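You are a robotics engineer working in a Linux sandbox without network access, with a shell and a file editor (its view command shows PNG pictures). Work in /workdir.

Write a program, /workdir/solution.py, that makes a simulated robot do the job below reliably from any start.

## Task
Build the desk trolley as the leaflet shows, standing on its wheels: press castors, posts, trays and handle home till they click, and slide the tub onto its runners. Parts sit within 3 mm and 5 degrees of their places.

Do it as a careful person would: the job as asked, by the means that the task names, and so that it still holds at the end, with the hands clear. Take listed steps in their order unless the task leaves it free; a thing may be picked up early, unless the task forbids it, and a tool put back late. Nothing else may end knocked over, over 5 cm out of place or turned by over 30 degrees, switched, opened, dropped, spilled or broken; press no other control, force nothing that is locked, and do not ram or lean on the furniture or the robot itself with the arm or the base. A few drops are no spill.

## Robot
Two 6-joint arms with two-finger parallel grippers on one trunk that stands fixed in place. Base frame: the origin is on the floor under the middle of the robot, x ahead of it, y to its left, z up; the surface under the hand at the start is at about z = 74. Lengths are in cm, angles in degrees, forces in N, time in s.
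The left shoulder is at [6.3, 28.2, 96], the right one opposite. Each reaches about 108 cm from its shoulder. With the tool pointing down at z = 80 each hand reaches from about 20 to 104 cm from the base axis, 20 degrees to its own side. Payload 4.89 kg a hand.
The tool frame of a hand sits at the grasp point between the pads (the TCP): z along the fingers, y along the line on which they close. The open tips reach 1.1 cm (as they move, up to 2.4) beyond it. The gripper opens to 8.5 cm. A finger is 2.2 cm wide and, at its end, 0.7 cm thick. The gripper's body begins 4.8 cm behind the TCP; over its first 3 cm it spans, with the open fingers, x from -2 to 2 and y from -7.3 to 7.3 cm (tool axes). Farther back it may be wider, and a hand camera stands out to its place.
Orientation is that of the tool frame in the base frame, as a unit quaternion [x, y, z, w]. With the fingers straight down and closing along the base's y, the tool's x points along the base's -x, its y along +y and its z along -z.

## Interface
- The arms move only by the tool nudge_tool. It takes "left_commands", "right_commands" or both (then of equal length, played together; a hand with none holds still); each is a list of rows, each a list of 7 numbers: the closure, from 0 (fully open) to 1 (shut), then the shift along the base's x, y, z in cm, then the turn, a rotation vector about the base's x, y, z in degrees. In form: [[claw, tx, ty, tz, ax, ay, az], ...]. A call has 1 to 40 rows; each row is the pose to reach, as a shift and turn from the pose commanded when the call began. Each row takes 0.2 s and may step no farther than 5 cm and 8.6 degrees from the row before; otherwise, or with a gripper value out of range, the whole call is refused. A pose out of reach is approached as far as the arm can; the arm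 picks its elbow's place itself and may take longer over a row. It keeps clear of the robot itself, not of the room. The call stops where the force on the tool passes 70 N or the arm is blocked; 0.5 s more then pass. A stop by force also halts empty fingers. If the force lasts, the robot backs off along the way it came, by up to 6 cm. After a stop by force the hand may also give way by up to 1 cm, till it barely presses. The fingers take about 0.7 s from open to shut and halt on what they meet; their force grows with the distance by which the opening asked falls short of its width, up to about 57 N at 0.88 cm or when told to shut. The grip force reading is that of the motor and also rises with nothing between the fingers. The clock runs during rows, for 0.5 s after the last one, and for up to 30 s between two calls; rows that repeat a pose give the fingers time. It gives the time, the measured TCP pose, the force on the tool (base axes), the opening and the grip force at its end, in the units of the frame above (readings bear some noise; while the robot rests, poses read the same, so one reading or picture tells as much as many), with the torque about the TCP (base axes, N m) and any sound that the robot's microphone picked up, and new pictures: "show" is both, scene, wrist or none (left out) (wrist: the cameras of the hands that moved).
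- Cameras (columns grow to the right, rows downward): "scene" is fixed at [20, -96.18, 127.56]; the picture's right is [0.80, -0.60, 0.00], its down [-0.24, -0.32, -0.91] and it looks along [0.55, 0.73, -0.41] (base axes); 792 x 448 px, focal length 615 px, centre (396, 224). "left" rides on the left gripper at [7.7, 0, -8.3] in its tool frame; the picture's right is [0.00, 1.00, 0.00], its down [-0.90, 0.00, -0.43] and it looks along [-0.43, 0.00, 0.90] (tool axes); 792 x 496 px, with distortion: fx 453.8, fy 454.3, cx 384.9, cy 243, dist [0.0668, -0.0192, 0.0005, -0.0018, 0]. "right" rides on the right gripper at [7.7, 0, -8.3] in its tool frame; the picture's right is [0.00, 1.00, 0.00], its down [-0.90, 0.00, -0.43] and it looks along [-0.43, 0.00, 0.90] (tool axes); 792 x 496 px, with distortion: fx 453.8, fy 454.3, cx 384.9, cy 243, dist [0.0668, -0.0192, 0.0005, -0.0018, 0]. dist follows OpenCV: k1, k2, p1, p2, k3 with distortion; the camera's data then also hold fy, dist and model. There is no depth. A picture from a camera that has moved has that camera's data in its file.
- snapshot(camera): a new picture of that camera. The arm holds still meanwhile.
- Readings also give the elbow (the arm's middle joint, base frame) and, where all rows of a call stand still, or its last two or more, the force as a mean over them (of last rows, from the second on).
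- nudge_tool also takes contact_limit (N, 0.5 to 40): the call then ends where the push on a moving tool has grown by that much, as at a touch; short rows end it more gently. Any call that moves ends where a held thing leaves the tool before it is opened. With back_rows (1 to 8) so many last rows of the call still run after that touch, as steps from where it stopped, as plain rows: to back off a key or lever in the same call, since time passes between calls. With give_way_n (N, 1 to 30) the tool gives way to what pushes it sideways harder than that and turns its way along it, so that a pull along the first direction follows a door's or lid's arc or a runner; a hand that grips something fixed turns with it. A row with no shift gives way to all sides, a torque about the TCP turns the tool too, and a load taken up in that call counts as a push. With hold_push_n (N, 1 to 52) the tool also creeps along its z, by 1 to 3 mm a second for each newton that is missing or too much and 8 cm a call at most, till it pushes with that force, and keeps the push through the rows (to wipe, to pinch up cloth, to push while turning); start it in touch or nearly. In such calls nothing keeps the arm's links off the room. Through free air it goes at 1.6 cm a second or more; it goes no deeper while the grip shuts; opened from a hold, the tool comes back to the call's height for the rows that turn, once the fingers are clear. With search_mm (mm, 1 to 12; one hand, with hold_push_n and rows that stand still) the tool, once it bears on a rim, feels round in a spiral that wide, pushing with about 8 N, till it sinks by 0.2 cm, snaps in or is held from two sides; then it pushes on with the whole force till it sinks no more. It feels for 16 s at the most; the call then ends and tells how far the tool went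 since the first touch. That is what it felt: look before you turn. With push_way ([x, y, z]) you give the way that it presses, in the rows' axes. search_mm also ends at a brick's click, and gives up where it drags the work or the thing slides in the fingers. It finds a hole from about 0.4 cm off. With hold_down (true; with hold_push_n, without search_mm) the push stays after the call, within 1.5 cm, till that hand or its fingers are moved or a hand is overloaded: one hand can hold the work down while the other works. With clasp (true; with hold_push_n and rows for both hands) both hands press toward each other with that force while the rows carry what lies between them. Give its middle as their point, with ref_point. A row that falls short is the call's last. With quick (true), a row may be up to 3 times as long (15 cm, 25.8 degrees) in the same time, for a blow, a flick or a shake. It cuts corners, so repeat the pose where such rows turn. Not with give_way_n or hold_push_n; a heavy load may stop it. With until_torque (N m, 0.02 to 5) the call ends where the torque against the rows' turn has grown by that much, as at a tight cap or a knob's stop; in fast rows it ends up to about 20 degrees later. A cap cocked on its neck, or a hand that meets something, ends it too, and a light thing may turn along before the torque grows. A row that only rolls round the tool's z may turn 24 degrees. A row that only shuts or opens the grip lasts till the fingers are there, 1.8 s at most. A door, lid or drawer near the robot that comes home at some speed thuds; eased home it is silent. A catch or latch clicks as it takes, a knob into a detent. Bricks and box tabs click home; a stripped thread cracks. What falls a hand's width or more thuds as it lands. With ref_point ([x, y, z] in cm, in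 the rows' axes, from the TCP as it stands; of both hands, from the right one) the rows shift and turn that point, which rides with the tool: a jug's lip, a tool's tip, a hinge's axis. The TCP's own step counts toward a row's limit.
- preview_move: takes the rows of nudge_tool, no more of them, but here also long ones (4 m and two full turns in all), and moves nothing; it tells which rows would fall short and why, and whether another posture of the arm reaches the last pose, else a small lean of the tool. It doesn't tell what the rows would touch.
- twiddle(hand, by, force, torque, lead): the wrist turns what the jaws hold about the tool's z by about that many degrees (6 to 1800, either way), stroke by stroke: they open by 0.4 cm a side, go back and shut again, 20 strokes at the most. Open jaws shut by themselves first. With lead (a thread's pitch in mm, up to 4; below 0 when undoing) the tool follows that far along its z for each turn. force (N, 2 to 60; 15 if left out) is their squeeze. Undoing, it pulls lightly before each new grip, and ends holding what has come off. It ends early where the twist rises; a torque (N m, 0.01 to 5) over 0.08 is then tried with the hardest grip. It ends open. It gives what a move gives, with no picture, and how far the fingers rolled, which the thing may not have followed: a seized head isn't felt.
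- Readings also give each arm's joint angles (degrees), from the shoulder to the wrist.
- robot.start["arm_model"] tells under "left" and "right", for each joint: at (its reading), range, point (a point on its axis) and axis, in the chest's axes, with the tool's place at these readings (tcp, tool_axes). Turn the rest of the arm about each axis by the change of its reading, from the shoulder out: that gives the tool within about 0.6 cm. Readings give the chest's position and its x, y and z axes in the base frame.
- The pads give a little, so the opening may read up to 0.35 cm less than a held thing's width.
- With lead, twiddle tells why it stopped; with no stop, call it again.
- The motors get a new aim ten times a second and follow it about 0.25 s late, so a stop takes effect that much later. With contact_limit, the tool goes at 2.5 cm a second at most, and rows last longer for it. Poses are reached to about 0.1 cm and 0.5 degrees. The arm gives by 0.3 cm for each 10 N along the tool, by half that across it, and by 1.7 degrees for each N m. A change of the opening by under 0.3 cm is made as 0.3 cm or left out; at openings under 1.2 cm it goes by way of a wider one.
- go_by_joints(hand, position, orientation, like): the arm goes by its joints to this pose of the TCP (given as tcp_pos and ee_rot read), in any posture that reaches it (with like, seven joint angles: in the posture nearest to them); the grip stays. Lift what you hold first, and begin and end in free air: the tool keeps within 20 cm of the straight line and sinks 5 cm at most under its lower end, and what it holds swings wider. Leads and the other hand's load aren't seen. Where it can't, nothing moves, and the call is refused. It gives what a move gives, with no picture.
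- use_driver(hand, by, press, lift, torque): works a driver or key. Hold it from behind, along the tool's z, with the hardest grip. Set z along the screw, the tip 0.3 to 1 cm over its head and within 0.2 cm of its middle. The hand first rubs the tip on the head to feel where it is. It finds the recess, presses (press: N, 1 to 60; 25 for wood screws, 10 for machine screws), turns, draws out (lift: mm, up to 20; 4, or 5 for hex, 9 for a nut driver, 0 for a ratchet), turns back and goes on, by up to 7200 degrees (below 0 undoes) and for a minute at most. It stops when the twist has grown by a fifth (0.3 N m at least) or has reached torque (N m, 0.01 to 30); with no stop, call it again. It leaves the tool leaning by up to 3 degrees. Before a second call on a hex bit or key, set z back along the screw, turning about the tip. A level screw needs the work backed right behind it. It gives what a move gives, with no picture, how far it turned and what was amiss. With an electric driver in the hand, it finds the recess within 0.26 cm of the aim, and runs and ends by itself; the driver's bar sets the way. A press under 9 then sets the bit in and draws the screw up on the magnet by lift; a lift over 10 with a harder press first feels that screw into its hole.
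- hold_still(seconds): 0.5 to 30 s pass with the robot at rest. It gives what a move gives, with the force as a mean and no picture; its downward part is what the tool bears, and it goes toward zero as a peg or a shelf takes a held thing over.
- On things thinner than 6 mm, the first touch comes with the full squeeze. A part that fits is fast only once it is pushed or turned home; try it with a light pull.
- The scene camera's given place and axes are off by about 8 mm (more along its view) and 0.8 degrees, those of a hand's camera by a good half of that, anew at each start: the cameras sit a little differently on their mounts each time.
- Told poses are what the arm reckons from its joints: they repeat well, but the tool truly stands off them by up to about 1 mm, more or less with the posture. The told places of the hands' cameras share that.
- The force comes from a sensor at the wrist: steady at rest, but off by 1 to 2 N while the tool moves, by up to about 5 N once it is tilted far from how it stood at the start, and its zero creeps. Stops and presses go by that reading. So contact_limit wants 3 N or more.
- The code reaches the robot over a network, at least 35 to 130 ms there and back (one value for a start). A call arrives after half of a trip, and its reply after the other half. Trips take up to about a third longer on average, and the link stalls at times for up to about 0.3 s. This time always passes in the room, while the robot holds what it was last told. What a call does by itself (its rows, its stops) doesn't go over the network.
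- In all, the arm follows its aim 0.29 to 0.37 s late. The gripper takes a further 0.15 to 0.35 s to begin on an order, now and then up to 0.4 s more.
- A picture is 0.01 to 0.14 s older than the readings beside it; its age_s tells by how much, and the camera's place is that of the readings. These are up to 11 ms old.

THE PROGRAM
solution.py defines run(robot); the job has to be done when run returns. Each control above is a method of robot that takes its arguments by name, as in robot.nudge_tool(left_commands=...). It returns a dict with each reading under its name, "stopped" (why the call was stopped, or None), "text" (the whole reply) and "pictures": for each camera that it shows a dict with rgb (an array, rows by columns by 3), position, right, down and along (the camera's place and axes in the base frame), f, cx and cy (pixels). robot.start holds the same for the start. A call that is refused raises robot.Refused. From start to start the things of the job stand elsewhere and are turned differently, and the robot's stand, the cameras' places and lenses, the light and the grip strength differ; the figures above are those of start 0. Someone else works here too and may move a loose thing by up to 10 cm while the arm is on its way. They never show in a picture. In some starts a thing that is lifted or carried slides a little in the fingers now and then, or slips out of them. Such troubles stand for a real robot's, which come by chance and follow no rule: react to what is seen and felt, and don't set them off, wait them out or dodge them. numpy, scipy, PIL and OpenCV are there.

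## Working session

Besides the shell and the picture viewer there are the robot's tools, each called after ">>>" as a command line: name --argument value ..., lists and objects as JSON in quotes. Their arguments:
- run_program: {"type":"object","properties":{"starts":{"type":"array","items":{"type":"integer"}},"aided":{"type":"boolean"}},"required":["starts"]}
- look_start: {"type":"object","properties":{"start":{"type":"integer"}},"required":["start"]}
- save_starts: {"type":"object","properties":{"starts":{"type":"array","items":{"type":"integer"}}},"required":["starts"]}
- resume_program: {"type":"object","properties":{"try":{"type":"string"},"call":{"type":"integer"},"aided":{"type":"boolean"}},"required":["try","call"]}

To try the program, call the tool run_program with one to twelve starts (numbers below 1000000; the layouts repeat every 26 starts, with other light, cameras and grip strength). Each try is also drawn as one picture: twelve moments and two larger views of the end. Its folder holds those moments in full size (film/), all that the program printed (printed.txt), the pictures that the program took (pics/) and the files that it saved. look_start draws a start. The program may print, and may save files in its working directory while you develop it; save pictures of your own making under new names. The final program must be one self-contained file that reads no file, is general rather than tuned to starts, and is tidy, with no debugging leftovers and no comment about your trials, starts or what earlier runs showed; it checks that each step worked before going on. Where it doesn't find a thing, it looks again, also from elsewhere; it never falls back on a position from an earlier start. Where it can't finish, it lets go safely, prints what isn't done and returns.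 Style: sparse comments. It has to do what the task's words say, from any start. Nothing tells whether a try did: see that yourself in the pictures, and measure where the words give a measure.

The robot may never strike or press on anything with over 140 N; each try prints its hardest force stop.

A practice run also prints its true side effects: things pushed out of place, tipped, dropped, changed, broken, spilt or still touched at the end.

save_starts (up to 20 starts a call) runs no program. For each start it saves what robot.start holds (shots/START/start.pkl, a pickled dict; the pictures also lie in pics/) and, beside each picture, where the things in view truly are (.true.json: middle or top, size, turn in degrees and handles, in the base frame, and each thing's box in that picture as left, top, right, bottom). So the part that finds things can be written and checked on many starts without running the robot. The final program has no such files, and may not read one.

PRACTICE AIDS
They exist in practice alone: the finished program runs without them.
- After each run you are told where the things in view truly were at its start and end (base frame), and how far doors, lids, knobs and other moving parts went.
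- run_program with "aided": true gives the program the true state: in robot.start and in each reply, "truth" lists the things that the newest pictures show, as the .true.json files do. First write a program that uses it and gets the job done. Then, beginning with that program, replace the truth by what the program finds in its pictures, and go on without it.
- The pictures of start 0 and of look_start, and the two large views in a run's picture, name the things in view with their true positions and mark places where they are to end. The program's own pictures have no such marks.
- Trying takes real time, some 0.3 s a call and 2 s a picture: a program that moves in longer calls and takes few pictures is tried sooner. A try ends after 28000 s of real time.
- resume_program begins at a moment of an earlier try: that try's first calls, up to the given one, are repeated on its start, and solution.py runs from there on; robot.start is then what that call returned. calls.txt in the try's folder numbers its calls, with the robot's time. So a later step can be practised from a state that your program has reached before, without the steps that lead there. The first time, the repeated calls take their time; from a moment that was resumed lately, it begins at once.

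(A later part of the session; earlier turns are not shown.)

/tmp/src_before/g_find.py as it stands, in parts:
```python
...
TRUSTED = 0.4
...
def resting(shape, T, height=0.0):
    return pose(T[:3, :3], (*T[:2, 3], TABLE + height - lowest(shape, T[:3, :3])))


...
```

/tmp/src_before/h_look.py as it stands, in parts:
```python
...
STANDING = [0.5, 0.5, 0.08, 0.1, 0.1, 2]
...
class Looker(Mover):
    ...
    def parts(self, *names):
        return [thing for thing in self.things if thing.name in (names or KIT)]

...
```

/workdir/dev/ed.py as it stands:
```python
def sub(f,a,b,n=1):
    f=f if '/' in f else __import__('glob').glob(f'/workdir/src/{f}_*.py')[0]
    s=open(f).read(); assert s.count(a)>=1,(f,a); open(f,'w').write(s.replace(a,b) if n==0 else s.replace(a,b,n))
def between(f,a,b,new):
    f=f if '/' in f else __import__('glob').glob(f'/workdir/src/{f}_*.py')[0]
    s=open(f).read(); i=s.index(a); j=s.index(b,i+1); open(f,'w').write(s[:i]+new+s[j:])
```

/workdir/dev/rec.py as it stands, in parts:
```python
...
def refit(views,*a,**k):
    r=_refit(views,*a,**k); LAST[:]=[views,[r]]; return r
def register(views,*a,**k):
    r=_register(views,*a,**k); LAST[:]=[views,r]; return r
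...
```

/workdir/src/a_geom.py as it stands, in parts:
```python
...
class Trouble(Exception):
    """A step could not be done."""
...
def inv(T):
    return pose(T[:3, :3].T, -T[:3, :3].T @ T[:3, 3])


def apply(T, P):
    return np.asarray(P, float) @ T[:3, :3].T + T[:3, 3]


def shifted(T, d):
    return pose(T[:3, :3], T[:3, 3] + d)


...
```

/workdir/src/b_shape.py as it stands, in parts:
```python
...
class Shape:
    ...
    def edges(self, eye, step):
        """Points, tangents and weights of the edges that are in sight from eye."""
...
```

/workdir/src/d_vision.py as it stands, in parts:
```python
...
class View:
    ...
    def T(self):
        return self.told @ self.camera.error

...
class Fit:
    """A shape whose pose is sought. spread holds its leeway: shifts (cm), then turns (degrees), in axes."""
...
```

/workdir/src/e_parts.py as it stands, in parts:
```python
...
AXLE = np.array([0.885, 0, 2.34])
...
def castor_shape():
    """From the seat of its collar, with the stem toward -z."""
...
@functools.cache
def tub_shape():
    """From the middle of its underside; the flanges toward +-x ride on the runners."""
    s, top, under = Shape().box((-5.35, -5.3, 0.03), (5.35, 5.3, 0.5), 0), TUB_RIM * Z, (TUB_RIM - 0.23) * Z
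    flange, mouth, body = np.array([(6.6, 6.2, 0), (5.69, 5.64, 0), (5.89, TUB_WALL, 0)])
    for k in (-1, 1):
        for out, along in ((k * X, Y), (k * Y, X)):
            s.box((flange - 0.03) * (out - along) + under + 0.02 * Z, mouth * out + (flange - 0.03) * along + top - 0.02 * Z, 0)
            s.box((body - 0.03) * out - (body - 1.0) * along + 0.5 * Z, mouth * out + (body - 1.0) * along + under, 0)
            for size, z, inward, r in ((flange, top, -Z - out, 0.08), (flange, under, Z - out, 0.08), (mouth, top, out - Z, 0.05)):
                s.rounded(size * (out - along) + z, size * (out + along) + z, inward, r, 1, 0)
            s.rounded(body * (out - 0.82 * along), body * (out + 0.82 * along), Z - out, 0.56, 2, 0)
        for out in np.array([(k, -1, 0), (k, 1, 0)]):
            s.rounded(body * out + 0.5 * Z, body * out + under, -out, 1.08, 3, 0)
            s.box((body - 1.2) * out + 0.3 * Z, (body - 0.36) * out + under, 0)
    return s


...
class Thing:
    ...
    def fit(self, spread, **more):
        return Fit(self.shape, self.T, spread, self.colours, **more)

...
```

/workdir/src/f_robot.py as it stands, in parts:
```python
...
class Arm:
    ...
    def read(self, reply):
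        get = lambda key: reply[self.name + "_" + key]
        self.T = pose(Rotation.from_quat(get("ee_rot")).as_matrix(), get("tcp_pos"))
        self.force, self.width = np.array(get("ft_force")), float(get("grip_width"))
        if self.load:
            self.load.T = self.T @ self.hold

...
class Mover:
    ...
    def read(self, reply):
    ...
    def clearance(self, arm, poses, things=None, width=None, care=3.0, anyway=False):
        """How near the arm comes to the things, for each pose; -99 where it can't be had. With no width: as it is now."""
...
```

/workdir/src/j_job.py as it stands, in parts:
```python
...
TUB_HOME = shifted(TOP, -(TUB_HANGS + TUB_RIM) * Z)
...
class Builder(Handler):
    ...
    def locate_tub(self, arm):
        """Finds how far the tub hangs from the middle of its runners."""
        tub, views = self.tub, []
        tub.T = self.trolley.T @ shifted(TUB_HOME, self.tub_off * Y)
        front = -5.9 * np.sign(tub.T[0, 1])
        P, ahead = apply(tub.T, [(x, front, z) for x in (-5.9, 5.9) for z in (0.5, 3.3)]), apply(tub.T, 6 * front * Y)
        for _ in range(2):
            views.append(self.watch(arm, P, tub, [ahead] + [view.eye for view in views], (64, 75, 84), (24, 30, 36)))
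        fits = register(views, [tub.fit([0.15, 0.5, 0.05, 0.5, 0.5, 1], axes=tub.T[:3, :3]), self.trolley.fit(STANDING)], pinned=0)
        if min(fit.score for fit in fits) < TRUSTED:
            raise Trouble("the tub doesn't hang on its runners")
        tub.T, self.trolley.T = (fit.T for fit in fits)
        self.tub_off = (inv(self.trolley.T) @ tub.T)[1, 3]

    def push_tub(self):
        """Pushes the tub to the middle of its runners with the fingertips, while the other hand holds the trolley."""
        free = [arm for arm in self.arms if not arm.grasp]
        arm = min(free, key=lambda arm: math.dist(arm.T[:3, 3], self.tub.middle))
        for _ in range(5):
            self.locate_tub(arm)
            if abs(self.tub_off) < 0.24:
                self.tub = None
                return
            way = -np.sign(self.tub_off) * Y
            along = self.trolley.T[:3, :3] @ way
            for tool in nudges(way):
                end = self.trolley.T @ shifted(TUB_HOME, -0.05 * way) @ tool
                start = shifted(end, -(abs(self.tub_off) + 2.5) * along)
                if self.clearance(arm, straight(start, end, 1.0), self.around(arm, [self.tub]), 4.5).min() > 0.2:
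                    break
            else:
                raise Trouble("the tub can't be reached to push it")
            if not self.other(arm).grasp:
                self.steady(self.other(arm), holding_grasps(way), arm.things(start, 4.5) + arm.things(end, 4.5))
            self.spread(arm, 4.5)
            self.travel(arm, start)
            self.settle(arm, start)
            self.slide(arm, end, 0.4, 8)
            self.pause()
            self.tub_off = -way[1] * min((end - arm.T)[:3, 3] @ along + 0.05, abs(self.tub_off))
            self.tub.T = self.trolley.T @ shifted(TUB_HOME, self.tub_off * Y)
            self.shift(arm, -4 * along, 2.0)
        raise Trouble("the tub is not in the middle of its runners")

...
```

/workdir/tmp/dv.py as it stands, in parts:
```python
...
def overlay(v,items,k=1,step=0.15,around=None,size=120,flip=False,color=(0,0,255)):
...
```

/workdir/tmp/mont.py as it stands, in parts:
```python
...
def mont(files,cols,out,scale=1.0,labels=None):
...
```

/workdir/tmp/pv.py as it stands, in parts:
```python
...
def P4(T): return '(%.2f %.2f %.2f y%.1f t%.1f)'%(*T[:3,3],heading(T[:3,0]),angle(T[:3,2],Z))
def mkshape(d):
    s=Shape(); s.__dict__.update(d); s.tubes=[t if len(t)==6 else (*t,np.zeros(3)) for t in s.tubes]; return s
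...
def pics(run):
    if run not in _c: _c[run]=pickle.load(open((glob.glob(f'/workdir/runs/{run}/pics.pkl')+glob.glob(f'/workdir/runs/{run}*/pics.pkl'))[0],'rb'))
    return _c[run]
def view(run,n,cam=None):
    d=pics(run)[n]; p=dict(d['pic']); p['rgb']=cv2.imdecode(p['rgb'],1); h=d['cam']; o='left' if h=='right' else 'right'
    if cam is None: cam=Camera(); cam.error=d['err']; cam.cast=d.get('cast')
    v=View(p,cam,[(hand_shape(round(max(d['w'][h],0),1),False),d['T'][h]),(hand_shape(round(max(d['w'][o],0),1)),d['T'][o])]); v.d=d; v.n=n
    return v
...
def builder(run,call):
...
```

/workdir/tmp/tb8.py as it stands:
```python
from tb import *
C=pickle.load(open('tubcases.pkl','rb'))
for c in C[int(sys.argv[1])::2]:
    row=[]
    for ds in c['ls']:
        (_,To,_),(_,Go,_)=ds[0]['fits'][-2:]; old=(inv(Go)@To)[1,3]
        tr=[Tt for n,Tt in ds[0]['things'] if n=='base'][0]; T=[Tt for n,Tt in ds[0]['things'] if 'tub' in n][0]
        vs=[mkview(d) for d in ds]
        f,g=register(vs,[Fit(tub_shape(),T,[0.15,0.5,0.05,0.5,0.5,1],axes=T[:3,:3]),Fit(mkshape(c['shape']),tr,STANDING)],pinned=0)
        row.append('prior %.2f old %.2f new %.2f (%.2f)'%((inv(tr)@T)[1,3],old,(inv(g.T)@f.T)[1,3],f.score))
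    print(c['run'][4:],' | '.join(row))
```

View /workdir/tmp/a.png

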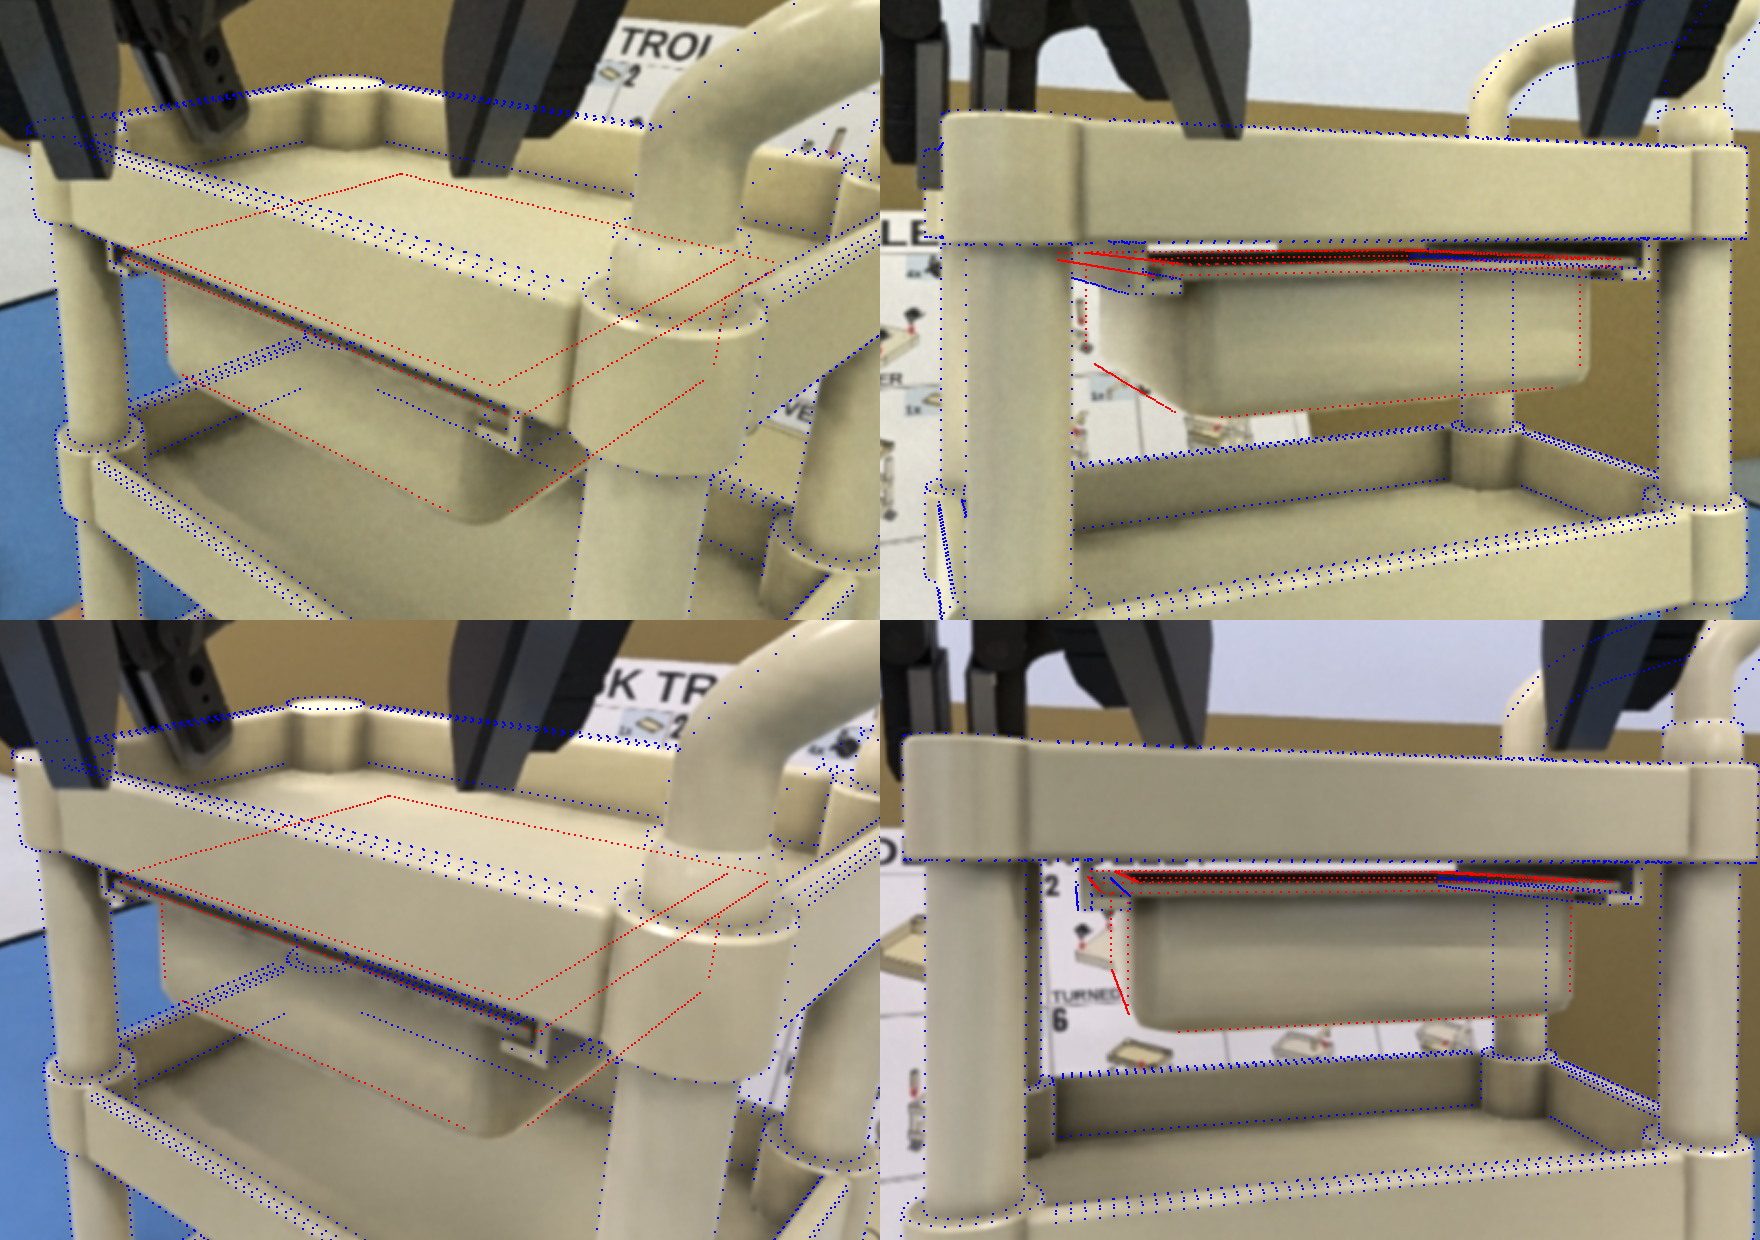

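```bash
cd /workdir; PYTHONPATH=dev python3 - <<'E'
from ed import *
between('j',"        fits = register(views, [tub.fit([0.15","        if min(fit.score for fit in fits) < TRUSTED:\n            raise Trouble(\"the tub doesn't hang",'''        self.trolley.T = refit(views, self.trolley.fit(STANDING), [tub.body]).T
        tub.T = self.trolley.T @ shifted(TUB_HOME, self.tub_off * Y)
        sliding = tub.fit([0.03, 0.5, 0.03, 0.1, 0.1, 0.2], axes=tub.T[:3, :3])
        fits = register(views, [sliding, self.trolley.fit(STANDING)], pinned=0)
''')
sub('j',"if abs(self.tub_off) < 0.24:","if abs(self.tub_off) < 0.26:")
E
cd tmp; python3 - <<'E'
s=open('tb8.py').read()
s=s.replace("        f,g=register(vs,[Fit(tub_shape(),T,[0.15,0.5,0.05,0.5,0.5,1],axes=T[:3,:3]),Fit(mkshape(c['shape']),tr,STANDING)],pinned=0)",
"""        sh=mkshape(c['shape']); t2=refit(vs,Fit(sh,tr,STANDING),[(tub_shape(),T)]).T; T2=t2@inv(tr)@T
        f,g=register(vs,[Fit(tub_shape(),T2,[0.03,0.5,0.03,0.1,0.1,.2],axes=T2[:3,:3]),Fit(sh,t2,STANDING)],pinned=0)""").replace("c['ls']:","c['ls'][1:3]:")
open('tb8.py','w').write(s)
E
(OMP_NUM_THREADS=1 python3 tb8.py 0 > /tmp/o0 &  OMP_NUM_THREADS=1 python3 tb8.py 1 > /tmp/o1; wait); cat /tmp/o0 /tmp/o1; cd ..; grep -v JOINTS runs/049_start128/log.txt | cut -c1-210 | sed -n '1,60p'
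```

```text
start21 prior -0.05 old 0.01 new 0.25 (0.73)
start5 prior -0.10 old -0.01 new -0.08 (0.82)
start105 prior -0.02 old 0.45 new 0.04 (0.75) | prior 0.45 old 0.46 new 0.15 (0.88)
start108 prior -0.12 old 0.19 new -0.02 (0.74)
start111 prior -0.04 old 0.22 new 0.05 (0.79)
start114 prior -0.05 old 0.13 new 0.03 (0.79)
start119 prior -5.20 old -4.76 new -5.09 (0.27) | prior -5.20 old -5.09 new -5.08 (0.28)
start25 prior -0.06 old 0.01 new -0.04 (0.75)
start8 prior -0.02 old -0.01 new 0.29 (0.71)
start107 prior -0.10 old 0.07 new -0.06 (0.76)
start110 prior 0.00 old 0.13 new 0.06 (0.69)
start113 prior -0.00 old 0.34 new 0.23 (0.81) | prior 0.34 old 0.31 new 0.13 (0.91)
start118 prior 0.01 old -0.09 new -0.04 (0.67)
start123 prior -0.07 old -0.06 new -0.04 (0.66)
[55 p26 46s]    take_stock -> base(76.52 -1.55 76.59 y90.1 t180.0) shelf(89.68 28.21 74.02 y133.8 t0.0) top(85.40 -31.33 75.12 y-92.7 t0.0) tub(65.15 -46.60 73.96 y5.6 t0.0) handle(67.57 20.58 75.95 y-87.0 t0.3
[55 p26 46s] == step 1 wall 301
[55 p26 46s] mount_castor [-9.2  5.7  0. ]
[62 p29 62s]    inspect -> castor(59.18 -4.28 75.06 y-74.1 t51.6) pics [26, 28, 27] scores [0.64]
[70 p30 63s]    approach -> left castor(59.20 -4.22 75.03 y-74.6 t51.8) G(w2.7 o4.2 c0.60) tool (59.37 -5.36 77.77 y103.1 t147.7) pics [29] scores [0.71]
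[72 p30 63s]    close -> 2.73
[80 p32 64s]    measure -> castor(82.16 -10.80 81.09 y-45.6 t0.5) base(76.54 -1.57 76.59 y90.1 t179.9) hold [ 1.78 -0.05  4.19] swing -16.1 pics [30, 31] scores [0.72, 0.79]
[89 p32 64s]    insert -> [0.02 0.03 0.15] [ 0.2 -0.1  1. ] tool (82.18 -10.60 82.60 y136.1 t154.9)
[93 p32 64s]    heard: snap
[93 p32 64s]    relax (82.22 -10.68 82.45 y135.9 t154.0) [-2.5  1.  19.7] True
[96 p32 64s] == step 2 wall 413
[96 p32 64s] mount_castor [9.2 5.7 0. ]
[104 p35 77s]    inspect -> castor(70.55 -31.72 74.89 y97.0 t65.4) pics [34, 33, 32] scores [0.66]
[111 p36 77s]    approach -> right castor(70.47 -31.75 74.95 y97.0 t65.2) G(w3.1 o4.6 c1.00) tool (67.90 -31.35 77.15 y-174.5 t159.2) pics [35] scores [0.78]
[113 p36 77s]    close -> 3.37
[121 p38 79s]    measure -> castor(82.35 7.53 81.18 y15.4 t1.9) base(76.59 -1.62 76.63 y90.5 t180.0) hold [-1.7  -0.83  2.85]  pics [36, 37] scores [0.78, 0.68]
[125 p38 79s]    dip [0.   0.03 0.64] [0.1 0.3 0.4]
[126 p38 79s]    insert -> [-0.01  0.03  0.19] [-0.4 -0.1  0.5] tool (83.27 7.03 81.33 y104.3 t133.7)
[129 p38 79s]    heard: snap
[129 p38 79s]    relax (83.28 7.01 81.18 y105.0 t133.3) [-4.8 -1.6 17.1] True
[132 p38 79s] == step 3 wall 490
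[132 p38 79s] mount_castor [-9.2 -5.7  0. ]
[140 p41 94s]    inspect -> castor(65.53 -5.19 75.09 y-75.8 t53.6) pics [40, 38, 39] scores [0.67]
[147 p42 99s]    STOP row 6 (left hand): touch; the c [65.33, -4.41, 76.67] [0.0, -0.9, 1.7]
[148 p42 99s] !! approach the fingers didn't get to the castor pics [41] scores [0.74]
[148 p42 99s] recover
[176 p54 116s]    take_stock -> base(76.49 -1.55 76.59 y90.5 t179.9) shelf(89.68 28.22 74.04 y133.7 t0.0) top(85.39 -31.38 75.10 y-92.7 t0.0) tub(65.13 -46.63 73.97 y5.6 t0.0) handle(67.59 20.54 75.93 y-87.0 t0
[176 p54 116s] mount_castor [-9.2 -5.7  0. ]
[185 p57 137s]    inspect -> castor(62.58 -10.81 75.05 y87.9 t52.2) pics [55, 54] scores [0.14]
[193 p58 140s]    approach -> left castor(62.73 -10.85 75.04 y87.5 t52.0) G(w1.4 o2.4 c1.62) tool (62.78 -11.39 76.57 y-92.8 t176.7) pics [57] scores [0.75]
[195 p58 140s]    close -> 1.47
[196 p58 140s] put_aside left
[196 p58 141s] !! put_aside there is no free spot for the castor pics [57] scores [0.75]
[196 p58 141s] recover
[202 p61 142s] put_aside left
[202 p61 142s] !! put_aside there is no free spot for the castor pics [60, 59, 58] scores [0.87]
[202 p61 142s] recover
[208 p64 143s] put_aside left
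[208 p64 144s] !! put_aside there is no free spot for the castor pics [61, 62, 63] scores [0.84]
[208 p64 144s] recover
[214 p67 144s] put_aside left
[214 p67 145s] !! put_aside there is no free spot for the castor pics [66, 65, 64] scores [0.86]
[214 p67 145s] recover
[220 p70 145s] put_aside left
[220 p70 146s] !! put_aside there is no free spot for the castor pics [67, 69, 68] scores [0.84]
[220 p70 146s] put_aside left
[220 p70 147s] !! put_aside there is no free spot for the castor pics [67, 69, 68] scores [0.84]
[225 p70 147s] end
```

```bash
cd /workdir; PYTHONPATH=dev python3 - <<'E'
from ed import *
sub('e','''def tub_shape():
    """From the middle of its underside; the flanges toward +-x ride on the runners."""''','''def tub_shape(rim=1.0):
    """From the middle of its underside; the flanges toward +-x ride on the runners. rim weighs their edges."""''')
sub('e',"inward, r, 1, 0)","inward, r, rim, 0)")
sub('j',"sliding = tub.fit([0.03, 0.5, 0.03, 0.1, 0.1, 0.2], axes=tub.T[:3, :3])","sliding = Fit(tub_shape(0.1), tub.T, [0.03, 0.5, 0.03, 0.1, 0.1, 0.2], axes=tub.T[:3, :3])")
E
cd tmp; sed -i 's/Fit(tub_shape(),T2/Fit(tub_shape(0.1),T2/; s/\[1:3\]:/[:3]:/' tb8.py
(OMP_NUM_THREADS=1 python3 tb8.py 0 > /tmp/o0 &  OMP_NUM_THREADS=1 python3 tb8.py 1 > /tmp/o1; wait); cat /tmp/o0 /tmp/o1; python3 pv.py 049_start128 41 40 55 57 -k 2 -z 330 -c 2
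```

```text
start21 prior -5.20 old -5.03 new -5.03 (0.72) | prior -0.05 old 0.01 new 0.03 (0.75)
start5 prior -5.20 old -5.15 new -5.25 (0.81) | prior -0.10 old -0.01 new -0.08 (0.81)
start105 prior -5.20 old -5.15 new -5.17 (0.74) | prior -0.02 old 0.45 new 0.08 (0.69) | prior 0.45 old 0.46 new 0.11 (0.58)
start108 prior -5.20 old -5.18 new -5.23 (0.75) | prior -0.12 old 0.19 new -0.03 (0.72)
start111 prior -5.20 old -5.13 new -5.24 (0.81) | prior -0.04 old 0.22 new 0.04 (0.78)
start114 prior -5.20 old -5.06 new -5.13 (0.78) | prior -0.05 old 0.13 new 0.03 (0.72)
start119 prior -5.20 old -5.25 new -5.26 (0.28) | prior -5.20 old -4.76 new -3.17 (0.45) | prior -5.20 old -5.09 new -3.20 (0.50)
start25 prior -5.20 old -5.24 new -5.26 (0.75) | prior -0.06 old 0.01 new -0.04 (0.76)
start8 prior -5.20 old -5.04 new -5.19 (0.82) | prior -0.02 old -0.01 new 0.07 (0.71)
start107 prior -5.20 old -5.08 new -5.19 (0.79) | prior -0.10 old 0.07 new -0.06 (0.74)
start110 prior -5.20 old -5.08 new -5.09 (0.72) | prior 0.00 old 0.13 new 0.07 (0.65)
start113 prior -5.20 old -5.07 new -5.12 (0.78) | prior -0.00 old 0.34 new 0.09 (0.67) | prior 0.34 old 0.31 new 0.11 (0.80)
start118 prior 5.20 old 5.23 new 5.17 (0.73) | prior 0.01 old -0.09 new -0.04 (0.64)
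start123 prior -5.20 old -4.98 new -5.15 (0.70) | prior -0.07 old -0.06 new -0.05 (0.62)
```

View /workdir/tmp/a.png

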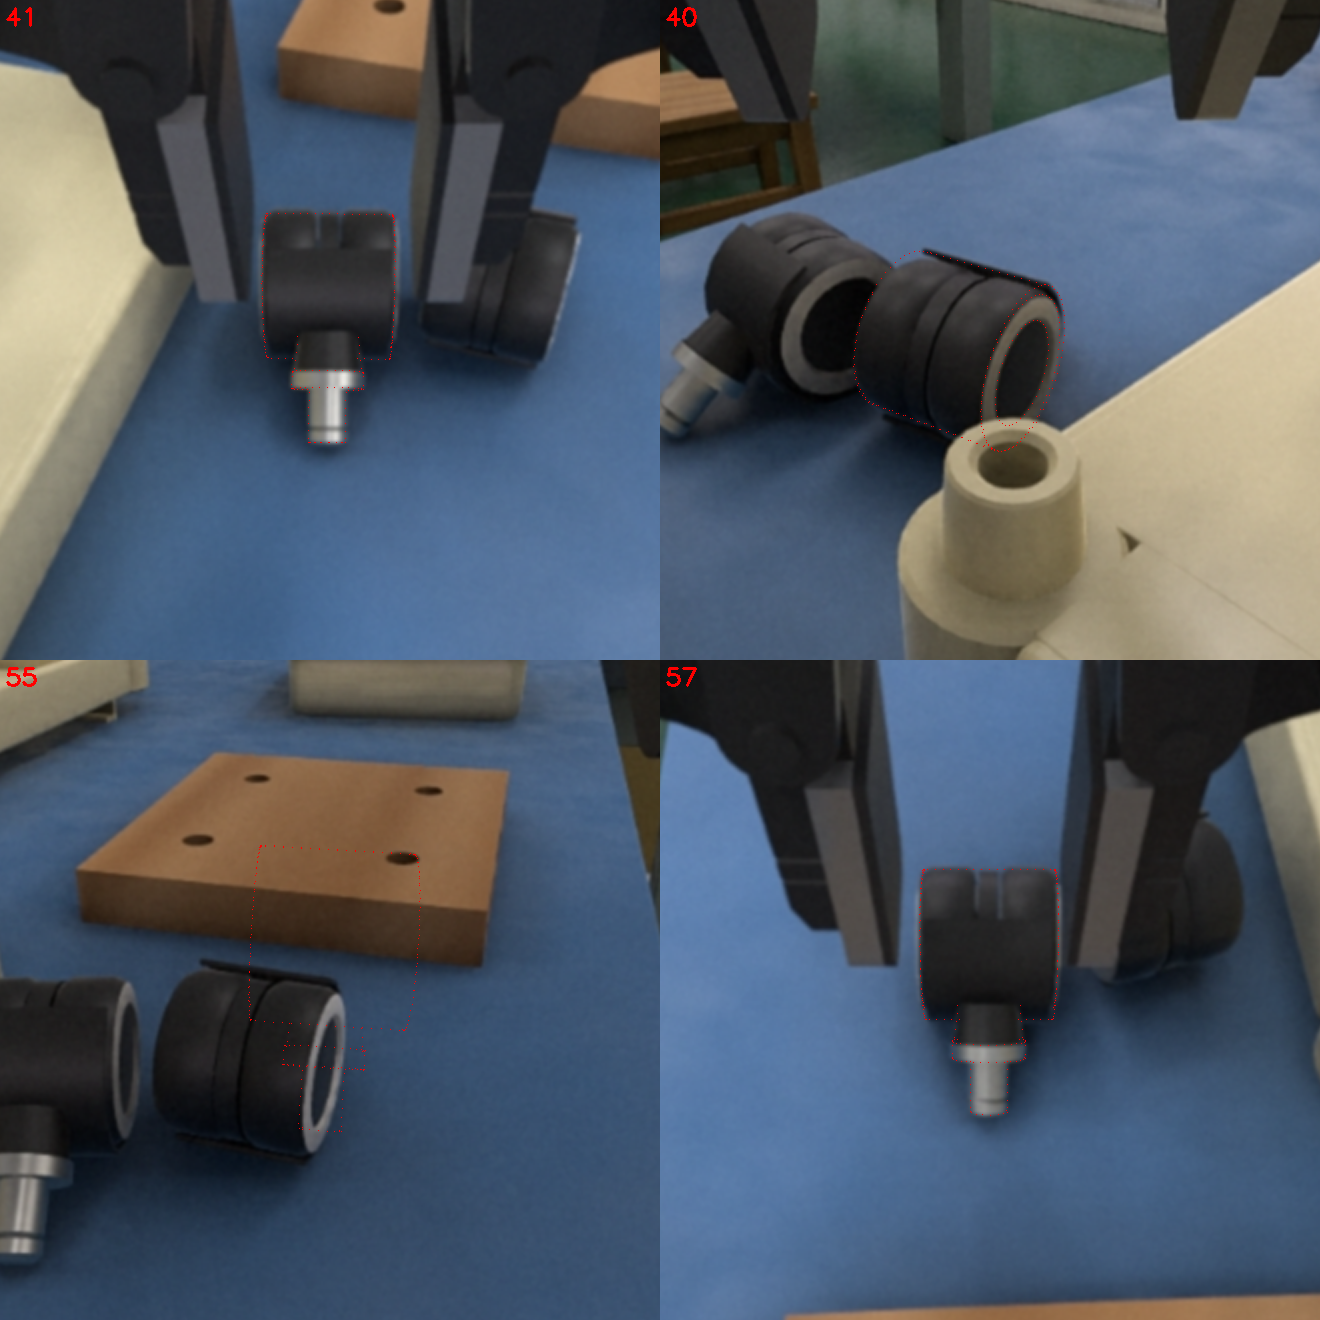

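```bash
cd /workdir/tmp; python3 - <<'E'
from pv import *
ims=[]
for n in (38,39,41,57):
    v=view('049_start128',n); d=pics('049_start128')[41 if n<50 else 57]
    cs=[T for k,T in d['things'] if k=='castor']; print(n,[P4(T) for T in cs])
    ims.append(overlay(v,[(castor_shape(),T) for T in cs],2,0.15,np.mean([apply(T,AXLE) for T in cs],0),300,flip=True))
mont(ims,2,'a.png',1)
b=builder('049_start128',132); print([P4(t.T) for t in b.parts('castor')], b.table.edge)
d=pics('049_start128')[58]; cs=[T for k,T in d['things'] if k=='castor']; arm=b.left
for t,T in zip(b.parts('castor'),cs): t.T=T
t=max(b.parts('castor'),key=lambda t:t.T[2,3]); arm.T=arm.aim=d['T']['left']; arm.load=t; arm.hold=inv(arm.T)@t.T; arm.lay=t.T[:3,:3]
T=resting(t.shape,t.T); print(P4(T),P4(t.T),P4(T@inv(arm.hold)), b.clearance(arm,[T@inv(arm.hold)],[b.table],2.4))
E
```

```text
38 ['(65.53 -5.19 75.09 y-75.8 t53.6)', '(62.59 -10.83 75.04 y87.8 t52.2)']
39 ['(65.53 -5.19 75.09 y-75.8 t53.6)', '(62.59 -10.83 75.04 y87.8 t52.2)']
41 ['(65.53 -5.19 75.09 y-75.8 t53.6)', '(62.59 -10.83 75.04 y87.8 t52.2)']
57 ['(62.58 -10.81 75.05 y87.9 t52.2)', '(65.62 -5.31 75.09 y-75.6 t54.9)']
['(65.61 -5.24 75.01 y-72.8 t51.8)', '(62.54 -10.82 75.04 y87.9 t52.4)'] 54.599999999999994
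(62.74 -10.79 74.98 y87.5 t52.0) (62.74 -10.79 79.02 y87.5 t52.0) (62.79 -11.33 76.53 y-92.8 t176.7) [0.169]
```

View /workdir/tmp/a.png

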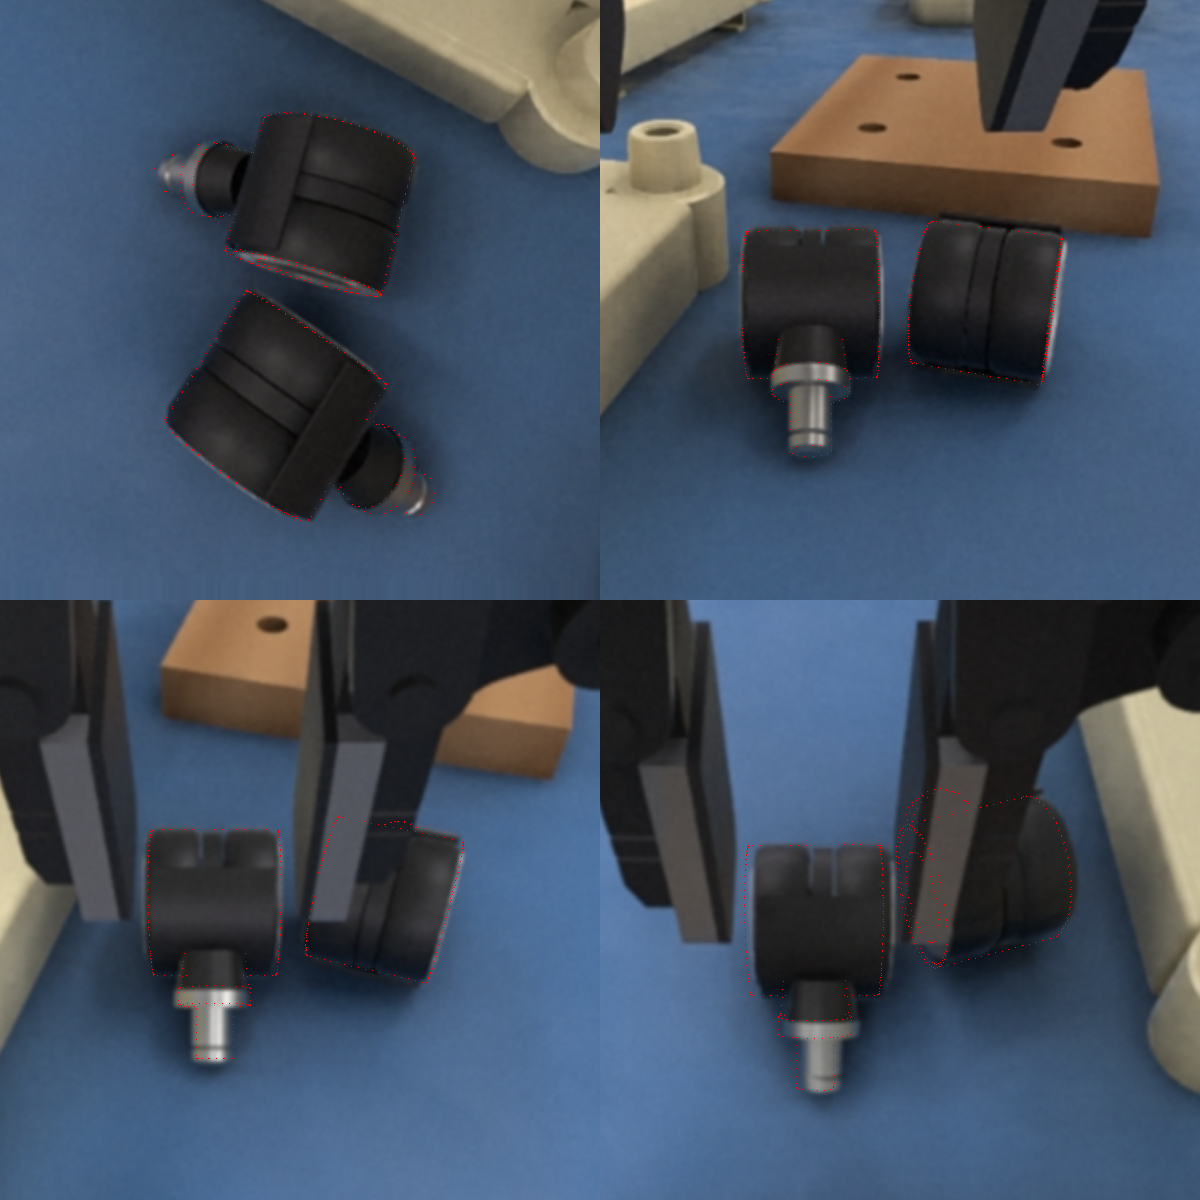

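```bash
cd /workdir; wc -l src/*; ls runs | tail -20; nproc
```

```text
   109 src/a_geom.py
   146 src/b_shape.py
    90 src/c_kin.py
   288 src/d_vision.py
   155 src/e_parts.py
   272 src/f_robot.py
   373 src/g_find.py
   228 src/h_look.py
   298 src/i_grasp.py
   508 src/j_job.py
  2467 total
047_start8
047_start9
048_start4
049_start105
049_start106
049_start107
049_start108
049_start110
049_start111
049_start113
049_start114
049_start118
049_start119
049_start123
049_start128
050_start111
051_start107
052_start107
053_start107
054_start107
2
```

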